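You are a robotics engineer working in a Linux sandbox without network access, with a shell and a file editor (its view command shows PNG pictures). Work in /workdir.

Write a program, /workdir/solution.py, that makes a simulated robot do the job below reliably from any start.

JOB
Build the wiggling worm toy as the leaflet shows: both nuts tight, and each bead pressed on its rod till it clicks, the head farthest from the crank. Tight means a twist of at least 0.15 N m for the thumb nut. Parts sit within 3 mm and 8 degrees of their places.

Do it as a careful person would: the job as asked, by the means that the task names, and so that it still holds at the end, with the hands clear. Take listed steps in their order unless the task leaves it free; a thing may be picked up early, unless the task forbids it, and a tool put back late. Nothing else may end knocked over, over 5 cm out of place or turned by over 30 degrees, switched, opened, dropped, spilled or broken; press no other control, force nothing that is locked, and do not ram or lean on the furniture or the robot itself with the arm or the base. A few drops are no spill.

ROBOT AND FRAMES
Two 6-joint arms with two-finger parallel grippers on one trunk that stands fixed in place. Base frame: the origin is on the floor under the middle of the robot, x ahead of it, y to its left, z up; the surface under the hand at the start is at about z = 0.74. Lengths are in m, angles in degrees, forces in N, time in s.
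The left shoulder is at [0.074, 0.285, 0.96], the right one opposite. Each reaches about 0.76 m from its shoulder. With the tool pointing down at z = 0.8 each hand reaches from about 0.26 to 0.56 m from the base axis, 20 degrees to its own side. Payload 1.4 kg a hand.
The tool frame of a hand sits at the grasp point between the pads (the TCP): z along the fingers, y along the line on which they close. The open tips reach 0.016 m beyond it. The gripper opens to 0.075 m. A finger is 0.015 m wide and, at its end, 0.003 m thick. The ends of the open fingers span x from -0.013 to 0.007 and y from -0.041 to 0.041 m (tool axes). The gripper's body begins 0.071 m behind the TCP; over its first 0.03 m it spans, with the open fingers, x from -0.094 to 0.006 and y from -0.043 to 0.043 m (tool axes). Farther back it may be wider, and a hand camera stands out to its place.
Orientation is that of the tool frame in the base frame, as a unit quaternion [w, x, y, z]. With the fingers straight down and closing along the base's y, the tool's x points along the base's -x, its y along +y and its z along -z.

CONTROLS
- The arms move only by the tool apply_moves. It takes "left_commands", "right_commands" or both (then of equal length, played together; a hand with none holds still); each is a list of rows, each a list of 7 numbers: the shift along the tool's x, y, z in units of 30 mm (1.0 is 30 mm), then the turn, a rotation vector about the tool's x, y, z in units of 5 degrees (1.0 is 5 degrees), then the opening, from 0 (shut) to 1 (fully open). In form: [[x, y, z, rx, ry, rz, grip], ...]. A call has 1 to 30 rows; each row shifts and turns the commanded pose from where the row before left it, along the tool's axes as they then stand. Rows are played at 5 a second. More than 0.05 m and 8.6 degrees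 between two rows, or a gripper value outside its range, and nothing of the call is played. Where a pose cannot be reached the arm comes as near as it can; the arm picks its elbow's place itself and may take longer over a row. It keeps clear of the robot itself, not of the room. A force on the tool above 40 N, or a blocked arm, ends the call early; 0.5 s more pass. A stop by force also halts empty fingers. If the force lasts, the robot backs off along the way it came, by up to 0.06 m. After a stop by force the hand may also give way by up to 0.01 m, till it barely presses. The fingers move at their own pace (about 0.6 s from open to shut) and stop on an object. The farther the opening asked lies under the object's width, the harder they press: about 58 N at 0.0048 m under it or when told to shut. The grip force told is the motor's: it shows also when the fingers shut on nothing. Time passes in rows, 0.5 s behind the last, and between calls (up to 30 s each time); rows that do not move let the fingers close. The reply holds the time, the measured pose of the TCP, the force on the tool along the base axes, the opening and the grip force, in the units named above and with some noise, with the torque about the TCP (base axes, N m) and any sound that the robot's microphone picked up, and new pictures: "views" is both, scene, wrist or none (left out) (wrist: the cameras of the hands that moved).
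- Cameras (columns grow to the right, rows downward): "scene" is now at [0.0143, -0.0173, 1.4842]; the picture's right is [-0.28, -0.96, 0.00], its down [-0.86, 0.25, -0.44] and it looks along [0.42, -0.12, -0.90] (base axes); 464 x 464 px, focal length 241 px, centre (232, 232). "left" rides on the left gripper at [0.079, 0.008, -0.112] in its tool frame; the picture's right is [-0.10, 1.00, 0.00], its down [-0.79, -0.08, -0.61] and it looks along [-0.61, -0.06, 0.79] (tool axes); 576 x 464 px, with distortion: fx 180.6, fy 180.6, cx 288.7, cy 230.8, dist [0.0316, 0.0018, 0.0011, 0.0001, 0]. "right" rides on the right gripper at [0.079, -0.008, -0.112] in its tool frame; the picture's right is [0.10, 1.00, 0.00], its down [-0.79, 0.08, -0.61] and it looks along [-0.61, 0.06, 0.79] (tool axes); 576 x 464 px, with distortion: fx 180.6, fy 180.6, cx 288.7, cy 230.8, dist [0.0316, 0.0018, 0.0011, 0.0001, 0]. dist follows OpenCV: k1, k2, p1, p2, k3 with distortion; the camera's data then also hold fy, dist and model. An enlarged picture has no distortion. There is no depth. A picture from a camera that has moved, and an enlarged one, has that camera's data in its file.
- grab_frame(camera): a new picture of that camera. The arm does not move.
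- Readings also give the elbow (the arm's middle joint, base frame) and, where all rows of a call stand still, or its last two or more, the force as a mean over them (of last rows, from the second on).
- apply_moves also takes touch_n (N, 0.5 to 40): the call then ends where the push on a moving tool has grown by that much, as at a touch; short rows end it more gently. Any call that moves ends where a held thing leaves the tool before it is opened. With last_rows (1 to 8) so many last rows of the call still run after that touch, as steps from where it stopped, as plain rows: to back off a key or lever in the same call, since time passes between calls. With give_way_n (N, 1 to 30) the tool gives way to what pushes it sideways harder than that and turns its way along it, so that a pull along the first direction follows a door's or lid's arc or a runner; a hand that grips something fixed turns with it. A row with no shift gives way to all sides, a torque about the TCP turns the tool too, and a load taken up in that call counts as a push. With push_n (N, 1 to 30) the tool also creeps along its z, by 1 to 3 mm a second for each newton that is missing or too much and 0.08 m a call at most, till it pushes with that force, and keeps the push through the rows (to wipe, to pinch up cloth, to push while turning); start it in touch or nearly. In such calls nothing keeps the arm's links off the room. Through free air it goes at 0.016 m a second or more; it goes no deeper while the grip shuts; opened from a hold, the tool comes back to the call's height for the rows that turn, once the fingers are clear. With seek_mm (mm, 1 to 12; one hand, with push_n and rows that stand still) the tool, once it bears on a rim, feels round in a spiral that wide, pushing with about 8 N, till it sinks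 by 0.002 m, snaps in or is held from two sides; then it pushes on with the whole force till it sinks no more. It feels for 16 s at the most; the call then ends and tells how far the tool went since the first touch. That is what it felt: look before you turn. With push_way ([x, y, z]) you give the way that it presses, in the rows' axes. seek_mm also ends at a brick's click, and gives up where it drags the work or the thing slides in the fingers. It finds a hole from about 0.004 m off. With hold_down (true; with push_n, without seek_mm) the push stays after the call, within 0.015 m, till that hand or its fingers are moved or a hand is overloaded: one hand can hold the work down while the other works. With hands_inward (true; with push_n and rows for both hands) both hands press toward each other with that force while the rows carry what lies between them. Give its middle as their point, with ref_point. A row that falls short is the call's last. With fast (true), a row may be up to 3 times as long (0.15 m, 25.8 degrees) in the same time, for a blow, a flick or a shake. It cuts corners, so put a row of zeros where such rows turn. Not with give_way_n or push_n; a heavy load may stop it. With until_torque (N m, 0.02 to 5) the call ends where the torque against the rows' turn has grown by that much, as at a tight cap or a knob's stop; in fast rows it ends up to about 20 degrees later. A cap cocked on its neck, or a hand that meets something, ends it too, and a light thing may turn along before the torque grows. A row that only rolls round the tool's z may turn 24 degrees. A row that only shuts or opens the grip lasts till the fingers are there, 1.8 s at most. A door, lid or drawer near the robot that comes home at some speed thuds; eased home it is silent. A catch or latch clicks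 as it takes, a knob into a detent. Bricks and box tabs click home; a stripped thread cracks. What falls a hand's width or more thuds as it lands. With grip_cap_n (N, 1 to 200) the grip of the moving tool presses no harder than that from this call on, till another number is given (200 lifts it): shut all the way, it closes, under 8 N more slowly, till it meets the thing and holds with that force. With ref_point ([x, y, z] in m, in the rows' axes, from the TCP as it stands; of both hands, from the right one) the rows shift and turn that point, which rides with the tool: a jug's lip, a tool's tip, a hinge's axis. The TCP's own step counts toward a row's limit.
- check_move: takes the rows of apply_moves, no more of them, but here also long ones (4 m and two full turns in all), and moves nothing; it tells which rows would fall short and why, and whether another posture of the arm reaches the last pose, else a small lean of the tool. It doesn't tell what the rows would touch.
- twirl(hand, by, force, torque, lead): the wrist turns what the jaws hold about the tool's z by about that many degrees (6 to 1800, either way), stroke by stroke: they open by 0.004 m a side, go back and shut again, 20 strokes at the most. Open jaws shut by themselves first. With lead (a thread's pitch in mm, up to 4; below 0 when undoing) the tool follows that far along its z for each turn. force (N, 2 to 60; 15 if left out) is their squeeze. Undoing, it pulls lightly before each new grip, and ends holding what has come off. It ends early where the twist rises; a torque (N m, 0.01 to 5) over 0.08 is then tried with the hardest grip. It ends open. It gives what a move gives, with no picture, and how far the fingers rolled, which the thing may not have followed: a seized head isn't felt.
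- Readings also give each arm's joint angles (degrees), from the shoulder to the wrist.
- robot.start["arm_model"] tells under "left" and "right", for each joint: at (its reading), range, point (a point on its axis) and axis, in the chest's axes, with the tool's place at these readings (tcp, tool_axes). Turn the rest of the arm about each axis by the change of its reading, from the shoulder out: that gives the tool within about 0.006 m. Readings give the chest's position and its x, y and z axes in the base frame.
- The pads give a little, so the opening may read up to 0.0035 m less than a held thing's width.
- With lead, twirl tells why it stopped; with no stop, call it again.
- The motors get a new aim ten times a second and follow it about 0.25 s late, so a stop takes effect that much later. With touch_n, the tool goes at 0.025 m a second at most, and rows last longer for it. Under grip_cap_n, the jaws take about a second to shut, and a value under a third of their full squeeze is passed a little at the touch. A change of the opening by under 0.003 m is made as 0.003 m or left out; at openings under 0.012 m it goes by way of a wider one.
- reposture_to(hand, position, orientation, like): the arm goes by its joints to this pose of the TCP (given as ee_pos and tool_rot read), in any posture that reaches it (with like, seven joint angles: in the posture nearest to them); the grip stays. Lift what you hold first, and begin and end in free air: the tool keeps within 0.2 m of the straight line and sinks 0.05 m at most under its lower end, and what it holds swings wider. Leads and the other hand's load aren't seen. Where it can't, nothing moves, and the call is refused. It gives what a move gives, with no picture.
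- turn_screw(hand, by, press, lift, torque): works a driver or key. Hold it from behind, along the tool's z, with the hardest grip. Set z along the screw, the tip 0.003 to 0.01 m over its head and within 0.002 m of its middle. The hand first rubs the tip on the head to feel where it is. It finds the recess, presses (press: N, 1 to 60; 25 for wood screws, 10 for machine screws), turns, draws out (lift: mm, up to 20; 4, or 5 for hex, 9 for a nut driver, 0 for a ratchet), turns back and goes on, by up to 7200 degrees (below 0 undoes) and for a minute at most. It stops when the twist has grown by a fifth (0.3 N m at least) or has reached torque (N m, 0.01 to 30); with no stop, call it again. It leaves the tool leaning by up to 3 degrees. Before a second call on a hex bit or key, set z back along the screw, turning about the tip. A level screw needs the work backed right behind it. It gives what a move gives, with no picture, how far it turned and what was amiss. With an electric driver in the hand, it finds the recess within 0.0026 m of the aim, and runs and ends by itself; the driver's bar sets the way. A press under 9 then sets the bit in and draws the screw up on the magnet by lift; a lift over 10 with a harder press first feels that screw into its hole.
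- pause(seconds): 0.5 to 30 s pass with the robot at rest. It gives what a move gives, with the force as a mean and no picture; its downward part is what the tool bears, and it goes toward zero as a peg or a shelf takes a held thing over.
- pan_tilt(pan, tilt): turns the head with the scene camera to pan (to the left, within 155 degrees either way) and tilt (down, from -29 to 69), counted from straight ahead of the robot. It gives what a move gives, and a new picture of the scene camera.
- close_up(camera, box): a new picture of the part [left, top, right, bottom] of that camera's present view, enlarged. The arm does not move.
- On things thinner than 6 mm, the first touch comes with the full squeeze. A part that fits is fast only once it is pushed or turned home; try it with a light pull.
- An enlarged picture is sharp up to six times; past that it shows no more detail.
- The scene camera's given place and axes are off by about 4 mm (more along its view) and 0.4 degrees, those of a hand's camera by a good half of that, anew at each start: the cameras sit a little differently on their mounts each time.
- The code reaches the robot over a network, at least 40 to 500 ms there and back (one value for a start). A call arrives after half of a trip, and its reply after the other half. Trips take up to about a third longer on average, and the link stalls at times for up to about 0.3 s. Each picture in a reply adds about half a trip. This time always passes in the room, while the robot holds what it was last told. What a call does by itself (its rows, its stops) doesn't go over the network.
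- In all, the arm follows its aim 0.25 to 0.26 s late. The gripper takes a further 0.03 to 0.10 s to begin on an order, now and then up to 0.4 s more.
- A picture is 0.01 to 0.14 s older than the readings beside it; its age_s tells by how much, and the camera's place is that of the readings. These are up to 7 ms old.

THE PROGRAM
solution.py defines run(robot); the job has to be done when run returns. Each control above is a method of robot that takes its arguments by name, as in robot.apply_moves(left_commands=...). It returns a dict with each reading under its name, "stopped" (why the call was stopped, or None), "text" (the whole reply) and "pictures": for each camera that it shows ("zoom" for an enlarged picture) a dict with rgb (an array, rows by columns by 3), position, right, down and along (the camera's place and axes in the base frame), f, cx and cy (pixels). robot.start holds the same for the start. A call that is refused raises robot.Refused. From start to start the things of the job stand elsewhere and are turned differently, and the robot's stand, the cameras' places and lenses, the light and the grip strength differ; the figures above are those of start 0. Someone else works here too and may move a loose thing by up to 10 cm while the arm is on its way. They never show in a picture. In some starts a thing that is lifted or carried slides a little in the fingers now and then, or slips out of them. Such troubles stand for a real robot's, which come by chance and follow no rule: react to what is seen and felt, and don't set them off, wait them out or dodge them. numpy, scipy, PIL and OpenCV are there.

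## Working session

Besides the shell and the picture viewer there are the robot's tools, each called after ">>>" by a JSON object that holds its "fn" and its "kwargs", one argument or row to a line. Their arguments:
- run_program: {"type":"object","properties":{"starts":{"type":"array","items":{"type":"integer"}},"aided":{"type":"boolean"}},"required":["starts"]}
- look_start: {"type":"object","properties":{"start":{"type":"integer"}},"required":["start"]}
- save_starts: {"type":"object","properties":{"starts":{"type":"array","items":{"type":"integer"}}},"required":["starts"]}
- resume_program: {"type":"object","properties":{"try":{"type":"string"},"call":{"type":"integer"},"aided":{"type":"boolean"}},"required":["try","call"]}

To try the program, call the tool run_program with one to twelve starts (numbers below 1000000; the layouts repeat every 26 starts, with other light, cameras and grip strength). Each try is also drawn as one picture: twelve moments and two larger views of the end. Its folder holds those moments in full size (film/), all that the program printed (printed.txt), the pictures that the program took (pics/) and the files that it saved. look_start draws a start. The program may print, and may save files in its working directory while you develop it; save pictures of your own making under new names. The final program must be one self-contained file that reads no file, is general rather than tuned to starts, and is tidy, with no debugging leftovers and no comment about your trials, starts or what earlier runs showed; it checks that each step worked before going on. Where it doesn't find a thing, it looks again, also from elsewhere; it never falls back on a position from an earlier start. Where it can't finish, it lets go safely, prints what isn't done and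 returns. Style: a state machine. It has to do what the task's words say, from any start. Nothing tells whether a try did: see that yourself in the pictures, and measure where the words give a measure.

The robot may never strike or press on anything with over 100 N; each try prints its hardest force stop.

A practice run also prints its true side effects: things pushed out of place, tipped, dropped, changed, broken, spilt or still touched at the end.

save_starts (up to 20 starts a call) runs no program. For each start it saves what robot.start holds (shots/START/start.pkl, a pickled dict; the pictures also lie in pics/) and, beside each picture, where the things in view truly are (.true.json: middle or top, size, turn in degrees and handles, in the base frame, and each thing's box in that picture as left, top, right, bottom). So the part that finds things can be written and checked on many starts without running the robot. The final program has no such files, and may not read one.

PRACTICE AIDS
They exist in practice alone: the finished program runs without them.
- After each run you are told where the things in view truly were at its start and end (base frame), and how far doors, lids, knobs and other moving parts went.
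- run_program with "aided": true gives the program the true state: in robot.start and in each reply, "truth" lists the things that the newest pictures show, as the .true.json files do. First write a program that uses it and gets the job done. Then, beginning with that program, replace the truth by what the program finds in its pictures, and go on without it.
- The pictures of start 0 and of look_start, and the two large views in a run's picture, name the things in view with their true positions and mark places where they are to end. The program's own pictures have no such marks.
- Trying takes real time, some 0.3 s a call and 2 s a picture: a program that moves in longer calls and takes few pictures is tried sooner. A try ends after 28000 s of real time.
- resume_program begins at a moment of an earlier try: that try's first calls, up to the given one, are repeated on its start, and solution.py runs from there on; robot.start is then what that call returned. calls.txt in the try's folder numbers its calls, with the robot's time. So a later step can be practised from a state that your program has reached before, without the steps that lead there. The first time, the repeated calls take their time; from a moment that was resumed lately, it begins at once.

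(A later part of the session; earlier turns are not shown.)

```bash
cd /workdir && ls -R src tools exp && wc -l src/*.py && cat src/kin.py
```

```text
exp:
base0.py
e1.py
e2.py
e3.py
e4.py

src:
find.py
fit.py
kin.py
kit.py
view.py

tools:
d.py
kin0.py
mont.py
t1.py
t10.py
t11.py
t2.py
t3.py
t4.py
t5.py
t6.py
t7.py
t8.py
t9.py
truths.py
  181 src/find.py
  118 src/fit.py
  140 src/kin.py
  150 src/kit.py
  170 src/view.py
  759 total
import itertools

import cv2
import numpy as np
from scipy.spatial.transform import Rotation

# ---------------------------------------------------------------- geometry
EX, EY, EZ = np.eye(3)
DOWN = np.diag([-1.0, 1.0, -1.0])


def vec(*a):
    return np.array(a, float)


def norm(v):
    return float(np.linalg.norm(v))


def unit(v):
    return np.asarray(v, float) / max(norm(v), 1e-12)


def rot(v):
    """Rotation matrix of a rotation vector in radians."""
    return cv2.Rodrigues(np.asarray(v, float).reshape(3, 1))[0]


def turn(axis, degrees):
    return rot(unit(axis) * np.radians(degrees))


def rotvec(R):
    return Rotation.from_matrix(R).as_rotvec()


def angle(a, b):
    return float(np.degrees(np.arccos(np.clip(unit(a) @ unit(b), -1, 1))))


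def swing(a, b):
    """The shortest rotation that takes direction a to direction b."""
    n = np.cross(unit(a), unit(b))
    return turn(n, angle(a, b)) if norm(n) > 1e-9 else np.eye(3)


def wrap(degrees, period=360.0):
    return (degrees + period / 2) % period - period / 2


class Pose:
    """A rigid transform."""

    def __init__(self, R=None, p=(0, 0, 0)):
        self.R = np.eye(3) if R is None else np.array(R, float)
        self.p = np.array(p, float)

    def __matmul__(self, other):
        if isinstance(other, Pose):
            return Pose(self.R @ other.R, self.R @ other.p + self.p)
        return np.asarray(other, float) @ self.R.T + self.p

    def inv(self):
        return Pose(self.R.T, -self.R.T @ self.p)

    def shifted(self, d):
        return Pose(self.R, self.p + d)

    def turned(self, R, about=None):
        about = self.p if about is None else about
        return Pose(R @ self.R, about + R @ (self.p - about))

    def towards(self, other, s):
        return Pose(rot(s * rotvec(other.R @ self.R.T)) @ self.R, self.p + s * (other.p - self.p))

    def gap(self, other):
        """Distance (m) and angle (degrees) to another pose."""
        return norm(other.p - self.p), np.degrees(norm(rotvec(other.R @ self.R.T)))


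def tool_axes(yaw, pitch=0.0, lean=0.0):
    """Fingers down, pitched about the closing line, leant across it, then turned about the vertical."""
    return turn(EZ, yaw) @ turn(EX, lean) @ turn(EY, -pitch) @ DOWN


# ---------------------------------------------------------------- kinematics
class Chain:
    """One arm's joints; angles are in degrees, without the robot's idle third reading."""
    UPPER, FORE, DROP, OUT = 0.264, vec(0.245, 0, 0.060), 0.074, 0.020
    TOOL = vec(0.044, 0, 0.1663)
    LOW = vec(-148, -88, 2, -88, 2, -118)
    HIGH = vec(173, 118, 175, 88, 178, 118)
    ZERO = vec(0, 0, 90, 90, 90, 0)

    def __init__(self, side):
        self.sign = -1.0 if side == "left" else 1.0
        self.base = vec(0.06, -0.3 * self.sign, 0.96)
        self.axes = [self.sign * EZ, EY, EY, EY, -self.sign * EX, -self.sign * EZ]
        self.links = [self.OUT * EX, self.UPPER * EZ, self.FORE, -self.DROP * EZ, 0 * EZ, DOWN @ self.TOOL]

    def joints(self, q):
        """Points and axes of the joints, and the tool's pose."""
        R, p, points, axes = np.eye(3), self.base, [], []
        for axis, link, a in zip(self.axes, self.links, np.radians(q - self.ZERO)):
            points.append(p)
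            axes.append(R @ axis)
            R = R @ rot(axis * a)
            p = p + R @ link
        return np.array(points), np.array(axes), Pose(R @ DOWN, p)

    def pose(self, q):
        return self.joints(q)[2]

    def jacobian(self, q):
        points, axes, tool = self.joints(q)
        return np.vstack([np.cross(axes, tool.p - points).T, axes.T])

    def solve(self, T):
        """Joint angles for a pose, and by how much (m) the arm is short of full stretch."""
        w = T.p - T.R @ self.TOOL - self.base
        a1 = np.arctan2(w[1], w[0])
        R = rot(-a1 * EZ) @ T.R @ DOWN
        up = R[:, 2]
        pitch = np.arctan2(up[0], up[2])
        a5 = -np.arcsin(np.clip(up[1], -1, 1))
        rest = rot(-a5 * EX) @ rot(-pitch * EY) @ R
        a6 = np.arctan2(rest[1, 0], rest[0, 0])
        r = np.hypot(w[0], w[1]) - self.OUT + self.DROP * np.sin(pitch)
        z = w[2] + self.DROP * np.cos(pitch)
        d, fore = np.hypot(r, z), norm(self.FORE)
        bend = np.arccos(np.clip((d * d - self.UPPER ** 2 - fore ** 2) / (2 * self.UPPER * fore), -1, 1))
        a2 = np.arctan2(r, z) - np.arctan2(fore * np.sin(bend), self.UPPER + fore * np.cos(bend))
        a3 = bend - np.arctan2(self.FORE[0], self.FORE[2])
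        s = self.sign
        q = np.degrees([s * a1, a2, a3, pitch - a2 - a3, -s * a5, -s * a6]) + self.ZERO
        return q, self.UPPER + fore - d

    def reaches(self, T, spare=0.004, margin=3.0):
        q, slack = self.solve(T)
        return slack > spare and bool(np.all(q > self.LOW + margin) and np.all(q < self.HIGH - margin))
```

```bash
cd /workdir && cat src/view.py src/fit.py
```

```text
# ---------------------------------------------------------------- pictures
MAT_Z, TABLE_Z, GRID = 0.749, 0.740, 0.05


class View:
    """An enlarged (pinhole) picture and its camera's pose: x right, y down, z along the view."""

    def __init__(self, picture):
        self.rgb = np.asarray(picture["rgb"])
        self.h, self.w = self.rgb.shape[:2]
        self.f = float(picture["f"])
        self.c = vec(picture["cx"], picture["cy"]) - 0.5
        u, _, vt = np.linalg.svd(np.array([picture[k] for k in ("right", "down", "along")]).T)
        self.told = Pose(u @ vt, picture["position"])
        self.pose = self.told
        self.img = cv2.GaussianBlur(self.rgb.astype(np.float32), (0, 0), 0.7)
        self.hue, self.sat, self.val = cv2.split(cv2.cvtColor(self.img / 255, cv2.COLOR_RGB2HSV))
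        self.blocked = np.zeros((self.h, self.w), np.float32)

    def project(self, X):
        c = (np.asarray(X, float) - self.pose.p) @ self.pose.R
        return self.f * c[..., :2] / np.maximum(c[..., 2:], 1e-4) + self.c

    def rays(self, uv):
        xy = (np.asarray(uv, float) - self.c) / self.f
        d = np.concatenate([xy, np.ones_like(xy[..., :1])], -1) @ self.pose.R.T
        return d / np.linalg.norm(d, axis=-1, keepdims=True)

    def on_level(self, uv, z):
        d = self.rays(uv)
        return self.pose.p + d * (z - self.pose.p[2]) / np.minimum(d[..., 2:], -1e-3)

    def scale(self, X):
        """Pixels per metre at a point."""
        return self.f / np.maximum((np.asarray(X) - self.pose.p) @ self.pose.R[:, 2], 1e-3)

    def inside(self, uv, margin=2.0):
        uv = np.asarray(uv)
        return np.all((uv >= margin) & (uv <= vec(self.w, self.h) - 1 - margin), -1)

    def sample(self, uv, image=None):
        image = self.img if image is None else image
        uv = np.clip(uv, 0, vec(self.w, self.h) - 1.001)
        i = uv.astype(int)
        x, y, fx, fy = i[..., 0], i[..., 1], (uv - i)[..., 0], (uv - i)[..., 1]
        if image.ndim == 3:
            fx, fy = fx[..., None], fy[..., None]
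        return ((image[y, x] * (1 - fx) + image[y, x + 1] * fx) * (1 - fy)
                + (image[y + 1, x] * (1 - fx) + image[y + 1, x + 1] * fx) * fy)

    def plan(self, centre, half, step, image=None):
        """The picture laid out on a level plane: rows run along -x, columns along -y."""
        a, b = (np.arange(h, -h, -step) for h in half)
        X = np.stack(np.broadcast_arrays(a[:, None], b[None, :], 0.0), -1) + centre
        uv = self.project(X)
        return self.sample(uv, image), self.inside(uv), X

    def block(self, points):
        """Marks what a convex piece of the robot with these corners hides."""
        hull = cv2.convexHull(np.clip(self.project(points), -2e4, 2e4).round().astype(np.int32))
        cv2.fillConvexPoly(self.blocked, hull, 1.0)
        cv2.polylines(self.blocked, [hull], True, 1.0, 7)

    def mat_mask(self):
        return (self.hue > 118) & (self.hue < 185) & (self.sat > 0.16) & (self.sat < 0.62) & (self.val > 0.1)


def shrink(mask, n):
    return cv2.erode(mask.astype(np.uint8), cv2.getStructuringElement(cv2.MORPH_ELLIPSE, (2 * n + 1,) * 2)) > 0


def grow(mask, n):
    return ~shrink(~mask, n)


def grid_points(view):
    """Points on the mat's printed lines: places, normals (pixels) and how much ink they hold."""
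    ok = shrink(grow(shrink(view.mat_mask(), 1), 3), 7)
    grey = np.log(view.img[..., 0] + view.img[..., 1] + view.img[..., 2] + 10)
    g = cv2.GaussianBlur(grey, (0, 0), 1.1)
    gx, gy = (cv2.Sobel(g, -1, *k, scale=0.125) for k in ((1, 0), (0, 1)))
    xx, yy, xy = (cv2.Sobel(g, -1, *k, scale=0.25) for k in ((2, 0), (0, 2), (1, 1)))
    curve = np.hypot((xx - yy) / 2, xy) - (xx + yy) / 2
    a, b = (cv2.GaussianBlur(t, (0, 0), 2.5) for t in (2 * gx * gy, gx * gx - gy * gy))
    power = cv2.GaussianBlur(gx * gx + gy * gy, (0, 0), 2.5)
    theta = np.arctan2(a, b) / 2
    nx, ny = np.cos(theta), np.sin(theta)
    t = (gx * nx + gy * ny) / np.maximum(curve, 1e-6)
    ok &= (np.abs(t) < 0.6) & (curve > 0.012) & (np.hypot(a, b) > 0.6 * power)
    ok[:4], ok[-4:], ok[:, :4], ok[:, -4:] = False, False, False, False
    v, u = np.nonzero(ok)
    n = np.stack([nx[v, u], ny[v, u]], 1).astype(float)
    uv = np.stack([u, v], 1) + t[v, u, None] * n
    ink = view.sample(uv, g) - np.maximum(view.sample(uv + 3.5 * n, g), view.sample(uv - 3.5 * n, g))
    keep = np.nonzero(ink > max(0.045, 0.45 * np.percentile(ink, 90)))[0] if len(ink) else []
    keep = keep[::1 + len(keep) // 2500]
    return uv[keep], n[keep], ink[keep]


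def tukey(r, limit):
    return np.clip(1 - (r / limit) ** 2, 0, None) ** 2


def fit_grid(views, mat, guess, spread=0.02, twist=8.0):
    """Pose of a camera from the mat's grid in its views, near a guess that is good to spread (m) and
    twist (degrees). Gives the pose and its information matrix (shift, turn), or None."""
    rays, planes, focal = [], [], []
    for view in views:
        uv, n, _ = grid_points(view)
        d = np.c_[(uv - view.c) / view.f, np.ones(len(uv))]
        rays.append(d)
        planes.append(np.c_[n, -np.sum(n * d[:, :2], 1)])
        focal.append(np.full(len(uv), view.f))
    rays, planes, focal = np.vstack(rays), np.vstack(planes), np.concatenate(focal)
    start = mat.inv() @ guess
    R, p = start.R, start.p.copy()
    low = (rays @ R[2]) / np.linalg.norm(rays, axis=1) < -0.35
    rays, planes, focal = rays[low], planes[low], focal[low]
    if len(rays) < 80:
        return None
    planes = planes / np.linalg.norm(planes, axis=1, keepdims=True)
    index = np.arange(len(rays))
    for limit in (0.25, 0.18, 0.12, 0.08, 0.06, 0.05):
        n = planes @ R.T
        along = np.argmin(np.abs(n[:, :2]), 1)
        r, J = n[index, along], np.cross(n, np.eye(3)[along])
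        w = tukey(r, limit) / 0.1 ** 2
        hold = np.radians(twist) ** -2
        R = rot(-np.linalg.solve(J.T @ (J * w[:, None]) + hold * np.eye(3),
                                 J.T @ (w * r) + hold * rotvec(R @ start.R.T))) @ R
    keep = np.abs(r) < 0.08
    rays, across, focal = rays[keep], 1 - along[keep], focal[keep]
    if min(np.sum(across == 0), np.sum(across == 1)) < 25:
        return None
    index = np.arange(len(rays))
    d = rays @ R.T
    slope = -d[index, across] / d[:, 2]
    bins, found = 50, []
    offsets = wrap(-(np.arange(bins) + 0.5) * GRID / bins, GRID)
    kernel = np.fft.rfft(np.exp(-0.5 * (wrap(np.arange(bins), bins) / 1.2) ** 2))
    for dz in np.arange(-spread * 1.5, spread * 1.5 + 1e-9, min(p[2] / 150, spread / 2)):
        shift, score = vec(0, 0, dz), 0.0
        for k in (0, 1):
            phase = (p[k] + (p[2] + dz) * slope[across == k]) % GRID
            votes = np.fft.irfft(np.fft.rfft(np.histogram(phase, bins, (0, GRID))[0]) * kernel, bins)
            votes *= np.exp(-0.1 * (offsets / spread) ** 2)
            shift[k], score = offsets[np.argmax(votes)], score + votes.max()
        found.append((score * np.exp(-0.03 * (dz / spread) ** 2), shift))
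    p = p + max(found, key=lambda f: f[0])[1]
    hold = np.diag([spread ** -2] * 3 + [np.radians(twist) ** -2] * 3)
    line = np.eye(3)[1 - across]
    for limit in (10, 7, 5, 3.5, 2.5, 1.5, 1.2, 1.0):
        d = rays @ R.T
        to = np.tile(-p, (len(d), 1))
        to[index, across] += GRID * np.round((p[across] - p[2] * d[index, across] / d[:, 2]) / GRID)
        n = np.cross(to, line)
        gain = focal / np.linalg.norm((n @ R)[:, :2], axis=1)
        r = gain * np.sum(n * d, 1)
        J = gain[:, None] * np.c_[-np.cross(line, d), np.cross(d, n)]
        w = tukey(r, limit)
        info = J.T @ (J * w[:, None])
        step = -np.linalg.solve(info + hold, J.T @ (w * r) + hold @ np.r_[p - start.p, rotvec(R @ start.R.T)])
        p, R = p + step[:3], rot(step[3:]) @ R
    good = np.abs(r) < 0.8
    fit_grid.last = (len(r), good.mean(), np.std(r[good]), np.sum(good & (across == 0)), np.sum(good & (across == 1)))  # DEV
    if good.mean() < 0.5 or min(np.sum(good & (across == 0)), np.sum(good & (across == 1))) < 25:
        return None
    return mat @ Pose(R, p), info


# ---------------------------------------------------------------- fitting shapes to pictures
# An outline is an array of rows: a point on a visible edge, then the edge's direction there.
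def edge(a, b, step=0.003):
    n = int(np.clip(round(norm(np.subtract(b, a)) / step), 3, 40)) if step < 1 else int(step)
    s = (np.arange(n) + 0.8) / (n + 0.6)
    return np.c_[np.outer(1 - s, a) + np.outer(s, b), np.tile(unit(np.subtract(b, a)), (n, 1))]


def ring(centre, axis, radius, n=24):
    u = unit(np.cross(axis, EX if abs(unit(axis)[0]) < 0.9 else EY))
    v = np.cross(unit(axis), u)
    a = np.arange(n)[:, None] * 2 * np.pi / n
    return np.c_[centre + radius * (np.cos(a) * u + np.sin(a) * v), np.cos(a) * v - np.sin(a) * u]


def ball_outline(centre, radius, eye, n=72):
    k = (radius / norm(centre - eye)) ** 2
    return ring(centre + k * (eye - centre), eye - centre, radius * np.sqrt(1 - k), n)


def flanks(a, b, radius, eye, n=20):
    """The two sides of a cylinder from a to b."""
    side = radius * unit(np.cross(b - a, a - eye))
    return np.vstack([edge(a + side, b + side, n), edge(b - side, a - side, n)])


def box_edges(lo, hi, counts=(8, 8, 4)):
    rows = []
    for k in range(3):
        for i in (lo, hi):
            for j in (lo, hi):
                a = np.roll([lo[k], i[(k + 1) % 3], j[(k + 2) % 3]], k)
                rows.append(edge(a, a + (hi[k] - lo[k]) * np.eye(3)[k], counts[k]))
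    return np.vstack(rows)


def behind(points, eye, boxes, pad=-0.0003):
    """Which points the boxes (low corner, high corner) hide from the eye."""
    d = eye - points
    d = np.where(np.abs(d) < 1e-9, 1e-9, d)
    hidden = np.zeros(len(points), bool)
    for lo, hi in boxes:
        a, b = (np.subtract(lo, pad) - points) / d, (np.add(hi, pad) - points) / d
        hidden |= np.maximum(np.minimum(a, b).max(1), 0) < np.minimum(np.maximum(a, b).min(1), 1)
    return hidden


def placed(pose, outline):
    return np.c_[pose @ outline[:, :3], outline[:, 3:] @ pose.R.T]


def find_edges(view, outline, reach, colour=None):
    """For each row of an outline the nearest clear edge within reach (m): place, normal and whether
    there is one. With a colour's mask, only edges count that have that colour on at least one side."""
    X = outline[:, :3]
    uv = view.project(X)
    t = view.project(X + 1e-4 * outline[:, 3:]) - uv
    n = np.c_[t[:, 1], -t[:, 0]] / np.maximum(np.linalg.norm(t, axis=1, keepdims=True), 1e-9)
    span = np.clip(reach * view.scale(X), 2.0, 70.0)
    s = np.arange(-np.ceil(span.max()) - 3, np.ceil(span.max()) + 3.1, 0.5)
    at = uv[:, None] + s[:, None] * n[:, None]
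    tone = np.sqrt(view.sample(at) + 4)
    rise = np.linalg.norm(tone[:, 7:-5] - tone[:, 5:-7], axis=2)
    mid = s[6:-6]
    peak = (rise >= np.roll(rise, 1, 1)) & (rise >= np.roll(rise, -1, 1)) & view.inside(at[:, 6:-6], 3)
    peak &= np.abs(mid) < span[:, None] - 0.4
    if colour is not None:
        own = view.sample(at, colour) > 0.5
        peak &= own[:, 11:-1] | own[:, 1:-11]
    score = np.minimum(rise, 0.8 + 0.2 * rise) * peak * (1 - 0.5 * (mid / span[:, None]) ** 2)
    i, k = np.arange(len(X)), np.clip(np.argmax(score, 1), 1, len(mid) - 2)
    a, b, c = rise[i, k - 1], rise[i, k], rise[i, k + 1]
    offset = mid[k] + 0.25 * np.clip((a - c) / np.minimum(a - 2 * b + c, -1e-6), -1, 1)
    return uv + offset[:, None] * n, n, (score[i, k] > 0) & (b > 0.22)


class Fit:
    """Fits the numbers x of a shape to edges in views. shape(x, view) gives its outline and which rows
    face the camera, sight(x, view, points) which of them nothing hides. x stays within about sigma of
    its first value. The search narrows over reaches (m)."""

    def __init__(self, views, shape, x, sigma, reaches, colour=None, sight=None):
        first, sigma = np.array(x, float), np.asarray(sigma, float)
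        self.x = first.copy()
        masks = [colour(v).astype(np.float32) if colour else None for v in views]
        for reach in reaches:
            J, r, limit, self.marks, expected = [], [], [], [], 0
            for view, mask in zip(views, masks):
                outline, seen = shape(self.x, view)
                seen = seen & view.inside(view.project(outline[:, :3]), 4)
                if sight:
                    seen &= sight(self.x, view, outline[:, :3])
                if not seen.any():
                    continue
                expected += seen.sum()
                found, n, ok = find_edges(view, outline[seen], reach, mask)
                rows, found, n = np.nonzero(seen)[0][ok], found[ok], n[ok]
                uv = view.project(outline[rows, :3])
                moved = [view.project(shape(self.x + d, view)[0][rows, :3]) for d in 1e-6 * np.eye(len(first))]
                J.append(np.stack([np.sum((m - uv) * n, 1) for m in moved], 1) / 1e-6)
                r.append(np.sum((uv - found) * n, 1))
                limit.append(np.clip(reach * view.scale(outline[rows, :3]), 1.6, 70.0))
                self.marks.append((view, rows, found))
            self.share, self.count, self.error = 0.0, 0, sigma
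            if not sum(map(len, r)):
                return
            J, r, limit, step = np.vstack(J), np.concatenate(r), np.concatenate(limit), np.zeros(len(first))
            for k in (1.5, 1.0, 0.8, 0.6, 0.5, 0.5):
                w = tukey(r + J @ step, k * limit) / (0.5 * limit) ** 2
                info = J.T @ (J * w[:, None]) + np.diag(sigma ** -2)
                step = -np.linalg.solve(info, J.T @ (w * r) + (self.x - first) / sigma ** 2)
            self.x = self.x + step
            self.good = np.abs(r + J @ step) < 0.5 * limit
            self.count = int(self.good.sum())
            self.share = self.count / expected
            self.error = np.sqrt(np.diag(np.linalg.inv(info)))
```

```bash
cd /workdir && cat src/kit.py src/find.py
```

```text
# ---------------------------------------------------------------- the kit
# The toy's axes: origin on the mat under the camshaft's middle, x from the card's slots to the back,
# y away from the crank, z up.
def mm(*a):
    return np.array(a, float) / 1000


def mirrored(lo, hi):
    return [(lo, hi), (vec(lo[0], -hi[1], lo[2]), vec(hi[0], -lo[1], hi[2]))]


BASE = (mm(-45, -162, 0), mm(40, 162, 14))
POSTS = mirrored(mm(-24, 134, 14), mm(24, 158, 73.8))
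SLOTS = mirrored(mm(-39, 110, 14), mm(-25, 133, 35.7))
CAMS = [mm(6 * np.sin(i * np.pi / 3), 105 - 30 * i, 44 + 6 * np.cos(i * np.pi / 3)) for i in range(8)]
CAM_R = 0.016
CRANK = (mm(-9, -192, 32), mm(9, -158, 72))
RACK = (mm(-107, 203, 0), mm(77, 283, 22))
RACK_HOLES = [mm(x, y, 0) for x in (-90, -40, 10, 60) for y in (219, 267)]
HOLDER = (mm(91, -70, 0), mm(109, 70, 14))
MAT = (mm(-195.4, -332.4, -30), mm(290, 307.6, 0))
TABLE = (mm(-225, -620, -60), mm(450, 600, -9))
LEAFLET = (Pose(turn(EY, 30), mm(129, -12.4, 0)), mm(0, -211, -30), mm(50, 211, 310))
STUD_Y, STUD_TOP = (0.146, -0.146), 0.107
ROD_Y = [c[1] for c in CAMS]
BAR_HALF = mm(16, 160, 9)
BAR_TOP = 0.092
CARD_START, CARD_HOME = mm(100, 0, 3), mm(-32, 0, 14)
CARD_HEIGHT, TOOTH = 0.043, 0.0252
NUT_R, NUT_HALF = 0.013, 0.0065
ROD_R, ROD_HALF = 0.004, 0.0425
BEAD_R, BEAD_FLAT = 0.014, 0.0125
FRAME_BOXES = [BASE] + POSTS + SLOTS
SOLID_BOXES = FRAME_BOXES + [CRANK, RACK, HOLDER] + [(c - mm(14, 7, 14), c + mm(14, 7, 14)) for c in CAMS]


def hue_test(low, high, sat, val=0.1):
    return lambda v: ((v.hue - low) % 360 < high - low) & (v.sat > sat) & (v.val > val)


COLOURS = {
    "cam": hue_test(12, 32, 0.68, 0.35),
    "nut": hue_test(-20, 11, 0.38),
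    "bar": hue_test(5, 36, 0.3, 0.08),
    "rod": hue_test(18, 52, 0.2, 0.2),
    "card": hue_test(90, 138, 0.38),
    "blue": hue_test(190, 235, 0.42),
    "head": hue_test(36, 64, 0.6, 0.2),
    "grey": lambda v: (v.sat < 0.34) & (v.val > 0.12) & ~v.mat_mask(),
}


class Prism:
    """Outline of an anticlockwise polygon drawn out along z, with round holes (x, y, radius)."""

    def __init__(self, corners, half, step, holes=(), frame=Pose()):
        self.frame, self.half = frame, half
        self.corners = np.c_[np.array(corners), np.zeros(len(corners))]
        self.normals = np.cross(np.roll(self.corners, -1, 0) - self.corners, EZ)
        rows, tags = [], []
        for i, (a, b) in enumerate(zip(self.corners, np.roll(self.corners, -1, 0))):
            for face in (-1, 0, 1):
                up = half * EZ
                rows.append(edge(a + face * up, b + face * up, step) if face else edge(a - up, a + up, step))
                tags += [(i, face)] * len(rows[-1])
        for x, y, r in holes:
            for face in (-1, 1):
                rows.append(ring(vec(x, y, face * half), EZ, r, 16))
                tags += [(-1, face)] * 16
        self.rows = placed(frame, np.vstack(rows))
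        self.side, self.face = np.array(tags).T

    def __call__(self, eye):
        eye = self.frame.inv() @ eye
        shown = np.sum((eye - self.corners) * self.normals, 1) > 0
        rim = (self.face * eye[2] > self.half) | (shown[self.side] & (self.side >= 0))
        return self.rows, np.where(self.face == 0, shown[self.side] != shown[self.side - 1], rim)


def rod_outline(eye):
    ends = [ring(s * (ROD_HALF - 0.0004) * EZ, EZ, ROD_R - 0.0004, 16) for s in (-1, 1)]
    rows = np.vstack([flanks(-0.041 * EZ, 0.041 * EZ, ROD_R, eye, 30)] + ends)
    outer = (rows[:, :2] @ eye[:2]) * (eye[2] - rows[:, 2]) * rows[:, 2] < 0
    return rows, outer | (np.arange(len(rows)) < 60)


def bead_outline(eye):
    rows = ball_outline(np.zeros(3), BEAD_R, eye)
    return rows, np.ones(len(rows), bool)


def frame_outline(eye):
    rows = [box_edges(*box, (10, 24 if box is BASE else 6, 5)) for box in FRAME_BOXES]
    rows += [flanks(vec(0, y, 0.076), vec(0, y, STUD_TOP), 0.003, eye, 8) for y in STUD_Y]
    return np.vstack(rows), np.ones(sum(map(len, rows)), bool)


OUTLINES = {
    "card": Prism([(-0.126, 0), (0.126, 0)] + [(0.126 - k * TOOTH / 2, 0.030 if k % 2 else CARD_HEIGHT)
                                              for k in range(21)], 0.0015, 0.005, frame=Pose(np.c_[EY, EZ, EX])),
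    "bar": Prism([BAR_HALF[:2] * s for s in ((1, 1), (-1, 1), (-1, -1), (1, -1))], BAR_HALF[2], 0.004,
                 [(0, y, 0.0045) for y in ROD_Y] + [(0, y, 0.0036) for y in STUD_Y]),
    "nut": Prism(ring(np.zeros(3), EZ, NUT_R, 12)[:, :2], NUT_HALF, 0.003, [(0, 0, 0.0032)]),
    "rod": rod_outline, "grey": bead_outline, "blue": bead_outline, "head": bead_outline, "frame": frame_outline,
}

# Each part as a rounded box: middle, half sizes, radius.
BULK = {
    "card": (mm(0, 0, 21.5), mm(0, 124.5, 20), 0.0015), "bar": (mm(0, 0, 0), BAR_HALF - 0.003, 0.003),
    "nut": (mm(0, 0, 0), mm(6, 6, 0), 0.0065), "rod": (mm(0, 0, 0), mm(0, 0, 38.5), ROD_R),
    **{kind: (mm(0, 0, 0), mm(0, 0, 0), BEAD_R) for kind in ("grey", "blue", "head")},
}


class Part:
    """A part, where it was last seen, and the place on the toy that it has been fitted to."""

    def __init__(self, kind, pose, place=None):
        self.kind, self.pose, self.place = kind, pose, place

    def balls(self):
        """Balls (x, y, z, radius) that stand for the part, in its own axes."""
        middle, half, radius = BULK[self.kind]
        steps = [np.linspace(-h, h, 2 + int(h / 0.006)) if h else [0.0] for h in half]
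        points = np.stack(np.meshgrid(*steps), -1).reshape(-1, 3) + middle
        return np.c_[points, np.full(len(points), radius)]


class Room:
    """What a hand must keep clear of, as rounded boxes."""

    def __init__(self, toy, parts):
        boxes = [(Pose(), mm(-150, -420, 860), mm(158, 420, 895))]
        if toy is not None:
            fixed = SOLID_BOXES + [MAT, TABLE] + mirrored(mm(-3, 143, 74), mm(3, 149, 107))
            boxes += [(toy, *box) for box in fixed] + [(toy @ LEAFLET[0], *LEAFLET[1:])]
        solids = [(pose.R, pose @ ((lo + hi) / 2), (hi - lo) / 2, 0.0) for pose, lo, hi in boxes]
        solids += [(part.pose.R, part.pose @ BULK[part.kind][0], *BULK[part.kind][1:]) for part in parts]
        self.R, self.middle, self.half, self.radius = (np.array(a) for a in zip(*solids))

    def clearance(self, balls):
        d = np.abs((balls[None, :, :3] - self.middle[:, None]) @ self.R) - self.half[:, None]
        d = np.linalg.norm(np.maximum(d, 0), axis=2) + np.minimum(d.max(2), 0)
        return float((d - self.radius[:, None] - balls[:, 3]).min())


def moved_balls(pose, balls):
    return np.c_[pose @ balls[:, :3], balls[:, 3]]


# ---------------------------------------------------------------- finding the parts
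ROUGH = mm(6, 4, 3, 2, 1.2, 0.7, 0.5)
FINE = mm(2, 1.2, 0.7, 0.4)


def in_sight(view, toy, points):
    """Which points neither the kit's fixed pieces nor the robot hide in a view."""
    local, eye = toy.inv() @ points, toy.inv() @ view.pose.p
    sheet = LEAFLET[0].inv()
    hidden = behind(local, eye, SOLID_BOXES + [MAT]) | behind(sheet @ local, sheet @ eye, [LEAFLET[1:]])
    return ~hidden & (view.sample(view.project(points), view.blocked) < 0.5)


def fit_part(views, toy, kind, pose, reaches, shift=0.004, tilt=4.0):
    """Pose of a part near a guess, which is good to shift (m) and tilt (degrees); both may be given by axis."""
    sigma = np.r_[np.broadcast_to(shift, 3), np.radians(np.broadcast_to(tilt, 3))]
    if OUTLINES[kind] is bead_outline:
        sigma = sigma[:3]

    def at(x):
        return Pose(rot(x[3:]) @ pose.R if len(x) > 3 else pose.R, pose.p + x[:3])

    def shape(x, view):
        now = at(x)
        rows, seen = OUTLINES[kind](now.inv() @ view.pose.p)
        return placed(now, rows), seen

    def sight(x, view, points):
        return in_sight(view, at(x) if kind == "frame" else toy, points)

    fit = Fit(views, shape, np.zeros(len(sigma)), sigma, reaches, COLOURS.get(kind), sight)
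    fit.pose = at(fit.x)
    return fit


def blobs(mask, least):
    """Middles (pixels) of a mask's patches of at least so many pixels."""
    _, _, stats, middles = cv2.connectedComponentsWithStats(mask.astype(np.uint8))
    return middles[1:][stats[1:, cv2.CC_STAT_AREA] >= least]


def mat_region(view):
    """Mask of all that lies within the mat's outline."""
    mask = grow(shrink(view.mat_mask(), 1), 5).astype(np.uint8)
    contours = cv2.findContours(mask, cv2.RETR_EXTERNAL, cv2.CHAIN_APPROX_SIMPLE)[0]
    region = np.zeros_like(mask)
    if contours:
        cv2.fillConvexPoly(region, cv2.convexHull(max(contours, key=cv2.contourArea)), 1)
    return region > 0


def rough_toy(view):
    """The toy's pose from its row of orange cams and its red crank, or None."""
    region = mat_region(view)
    cams = view.on_level(blobs(shrink(COLOURS["cam"](view) & region, 1), 20), MAT_Z + 0.046)
    if len(cams) < 8:
        return None
    near = [np.sort(np.linalg.norm(cams - c, axis=1))[1] < 0.04 for c in cams]
    cams = cams[near, :2]
    if len(cams) < 7:
        return None
    middle = vec(*cams.mean(0), MAT_Z)
    along = np.r_[np.linalg.svd(cams - cams.mean(0))[2][0], 0]
    red = view.on_level(blobs(COLOURS["nut"](view) & region, 15), MAT_Z + 0.062)
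    if not len(red):
        return None
    along *= min((1, -1), key=lambda s: np.linalg.norm((red - middle + 0.18 * s * along)[:, :2], axis=1).min())
    return Pose(np.c_[np.cross(along, EZ), along, EZ], middle)


def find_mat(views, near):
    """A crossing of the mat's grid close to a point, with the grid's direction."""
    points, ways = [], []
    for view in views:
        uv, n, _ = grid_points(view)
        points.append(view.on_level(uv, MAT_Z))
        ways.append(view.on_level(uv + n[:, ::-1] * (1, -1), MAT_Z) - points[-1])
    points, ways = np.vstack(points) - near, np.vstack(ways)
    yaw = np.degrees(np.angle(np.exp(4j * np.arctan2(ways[:, 1], ways[:, 0])).sum())) / 4

    def waves(a):
        return np.exp(2j * np.pi * (points @ turn(EZ, a))[:, :2] / GRID).sum(0)

    yaw = max(yaw + np.arange(-3, 3, 0.05), key=lambda a: np.abs(waves(a)).sum())
    return Pose(turn(EZ, yaw), near) @ Pose(None, np.r_[np.angle(waves(yaw)) * GRID / (2 * np.pi), 0])


def floor_under(toy, point, inset=0.0):
    """Height of the mat or the table under a point."""
    p = (toy.inv() @ point)[..., :2]
    return np.where(np.all((p > MAT[0][:2] + inset) & (p < MAT[1][:2] - inset), -1), MAT_Z, TABLE_Z)


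def round_spots(view, toy, kind, near=None, radius=0.0):
    """Places where something round of the kind's size and colour seems to lie, best first."""
    size, height = (NUT_R, NUT_HALF) if kind == "nut" else (BEAD_R, BEAD_FLAT)
    x, y = np.meshgrid(np.arange(-0.23, 0.32, 0.003), np.arange(-0.56, 0.45, 0.003))
    X = toy @ np.c_[x.ravel(), y.ravel(), np.zeros(x.size)]
    if near is not None:
        X = X[np.linalg.norm((X - near)[:, :2], axis=1) < radius]
    X[:, 2] = floor_under(toy, X) + height
    mask = COLOURS[kind](view).astype(np.float32)
    X = X[view.inside(view.project(X), 5) & (view.scale(X) * size > 7)]
    X = X[view.sample(view.project(X), cv2.blur(mask, (15, 15))) > 0.4]
    X = X[in_sight(view, toy, X + 0.004 * EZ)]
    u = np.cross(X - view.pose.p, view.pose.R[:, 1])
    v = np.cross(X - view.pose.p, u)
    u, v = (size * a / np.linalg.norm(a, axis=1, keepdims=True) for a in (u, v))
    a = np.arange(16)[:, None] * np.pi / 8
    uv = view.project(X)
    spokes = (view.project(X + u) - uv)[:, None] * np.cos(a) + (view.project(X + v) - uv)[:, None] * np.sin(a)
    core, inner, outer = (uv[:, None] + k * spokes for k in (0.45, 0.78, 1.22))
    fill = (view.sample(core, mask).mean(1) + view.sample(inner, mask).mean(1)) / 2
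    step = np.linalg.norm(np.sqrt(view.sample(inner) + 4) - np.sqrt(view.sample(outer) + 4), axis=2)
    rim = np.minimum(step / 1.6, 1).mean(1)
    spots = []
    for i in np.argsort(-(fill + rim - 0.5 * view.sample(outer, mask).mean(1))):
        if fill[i] > 0.68 and rim[i] > 0.7 and all(norm(X[i] - s) > 0.018 for s in spots):
            spots.append(X[i])
    return spots[:10]


def resting_tilts(toy, point, reach, tilt):
    """Ways for a flat part to lie at a point: level, or leaning over an edge of the mat."""
    p = toy.inv() @ point
    ways = [np.eye(3)]
    for out, gap in ((-EX, p[0] - MAT[0][0]), (-EY, p[1] - MAT[0][1]), (EY, MAT[1][1] - p[1])):
        if abs(gap) < reach:
            ways.append(turn(np.cross(EZ, toy.R @ out), tilt))
    return ways


def find_round(views, toy, kind, near=None, radius=0.0):
    """Fits of the loose nuts, or beads of a kind, that the views show."""
    found = []
    for view in views:
        for spot in round_spots(view, toy, kind, near, radius):
            if any(norm(spot - f.pose.p) < 0.02 for f in found):
                continue
            guesses = [Pose(None, spot)]
            if kind == "nut":
                edgewise = view.on_level(view.project(spot), MAT_Z + 0.0035)
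                guesses += [Pose(R, edgewise) for R in resting_tilts(toy, spot, 0.02, 32)[1:]]
            fit = max((fit_part(views, toy, kind, g, ROUGH[1:], (0.005, 0.005, 0.002), (5, 5, 15)) for g in guesses),
                      key=lambda f: f.share)
            if fit.share > 0.6 and fit.count > 35 and all(norm(fit.pose.p - f.pose.p) > 0.02 for f in found):
                found.append(fit)
    return found


def find_bar(views, toy):
    """Fit of the loose guide bar, found by its row of holes, or None."""
    holes = []
    for view in views:
        size = 2 * int(0.008 * view.scale(toy.p)) + 1
        around = cv2.morphologyEx(view.val, cv2.MORPH_CLOSE, np.ones((size, size), np.uint8))
        brown = (COLOURS["bar"](view) & (view.val > 0.6 * around)).astype(np.float32)
        for X in view.on_level(blobs(view.val < 0.55 * around, size ** 2 / 14), MAT_Z + 2 * BAR_HALF[2]):
            rim = view.project(ring(X, EZ, 0.009, 16)[:, :3])
            if view.inside(rim).all() and view.sample(rim, brown).mean() > 0.9:
                if all(norm(X - h) > 0.008 for h in holes):
                    holes.append(X)
    pattern, best = np.array(ROD_Y + list(STUD_Y)), (6.5, None)
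    for a, b in itertools.combinations(holes, 2):
        for y in pattern if norm(b - a) > 0.11 else ():
            gaps = np.linalg.norm((a + np.outer(pattern - y, unit(b - a)))[:, None] - np.array(holes), axis=2)
            best = max(best, (tukey(gaps.min(1), 0.008).sum(), (a - y * unit(b - a), unit(b - a))), key=lambda c: c[0])
    if best[1] is None:
        return None
    top, along = best[1]
    along *= np.sign(along @ toy.R[:, 1])
    level = np.c_[np.cross(along, EZ), along, EZ]
    guesses = []
    for R in resting_tilts(toy, top, 0.025, 22):
        for drop in (0, 0.004, 0.009):
            p = views[0].on_level(views[0].project(top), top[2] - drop)
            guesses.append(Pose(R @ level, p - BAR_HALF[2] * R[:, 2]))
    fit = max((fit_part(views, toy, "bar", g, ROUGH[2:]) for g in guesses), key=lambda f: f.share)
    return fit if fit.share > 0.5 else None
```

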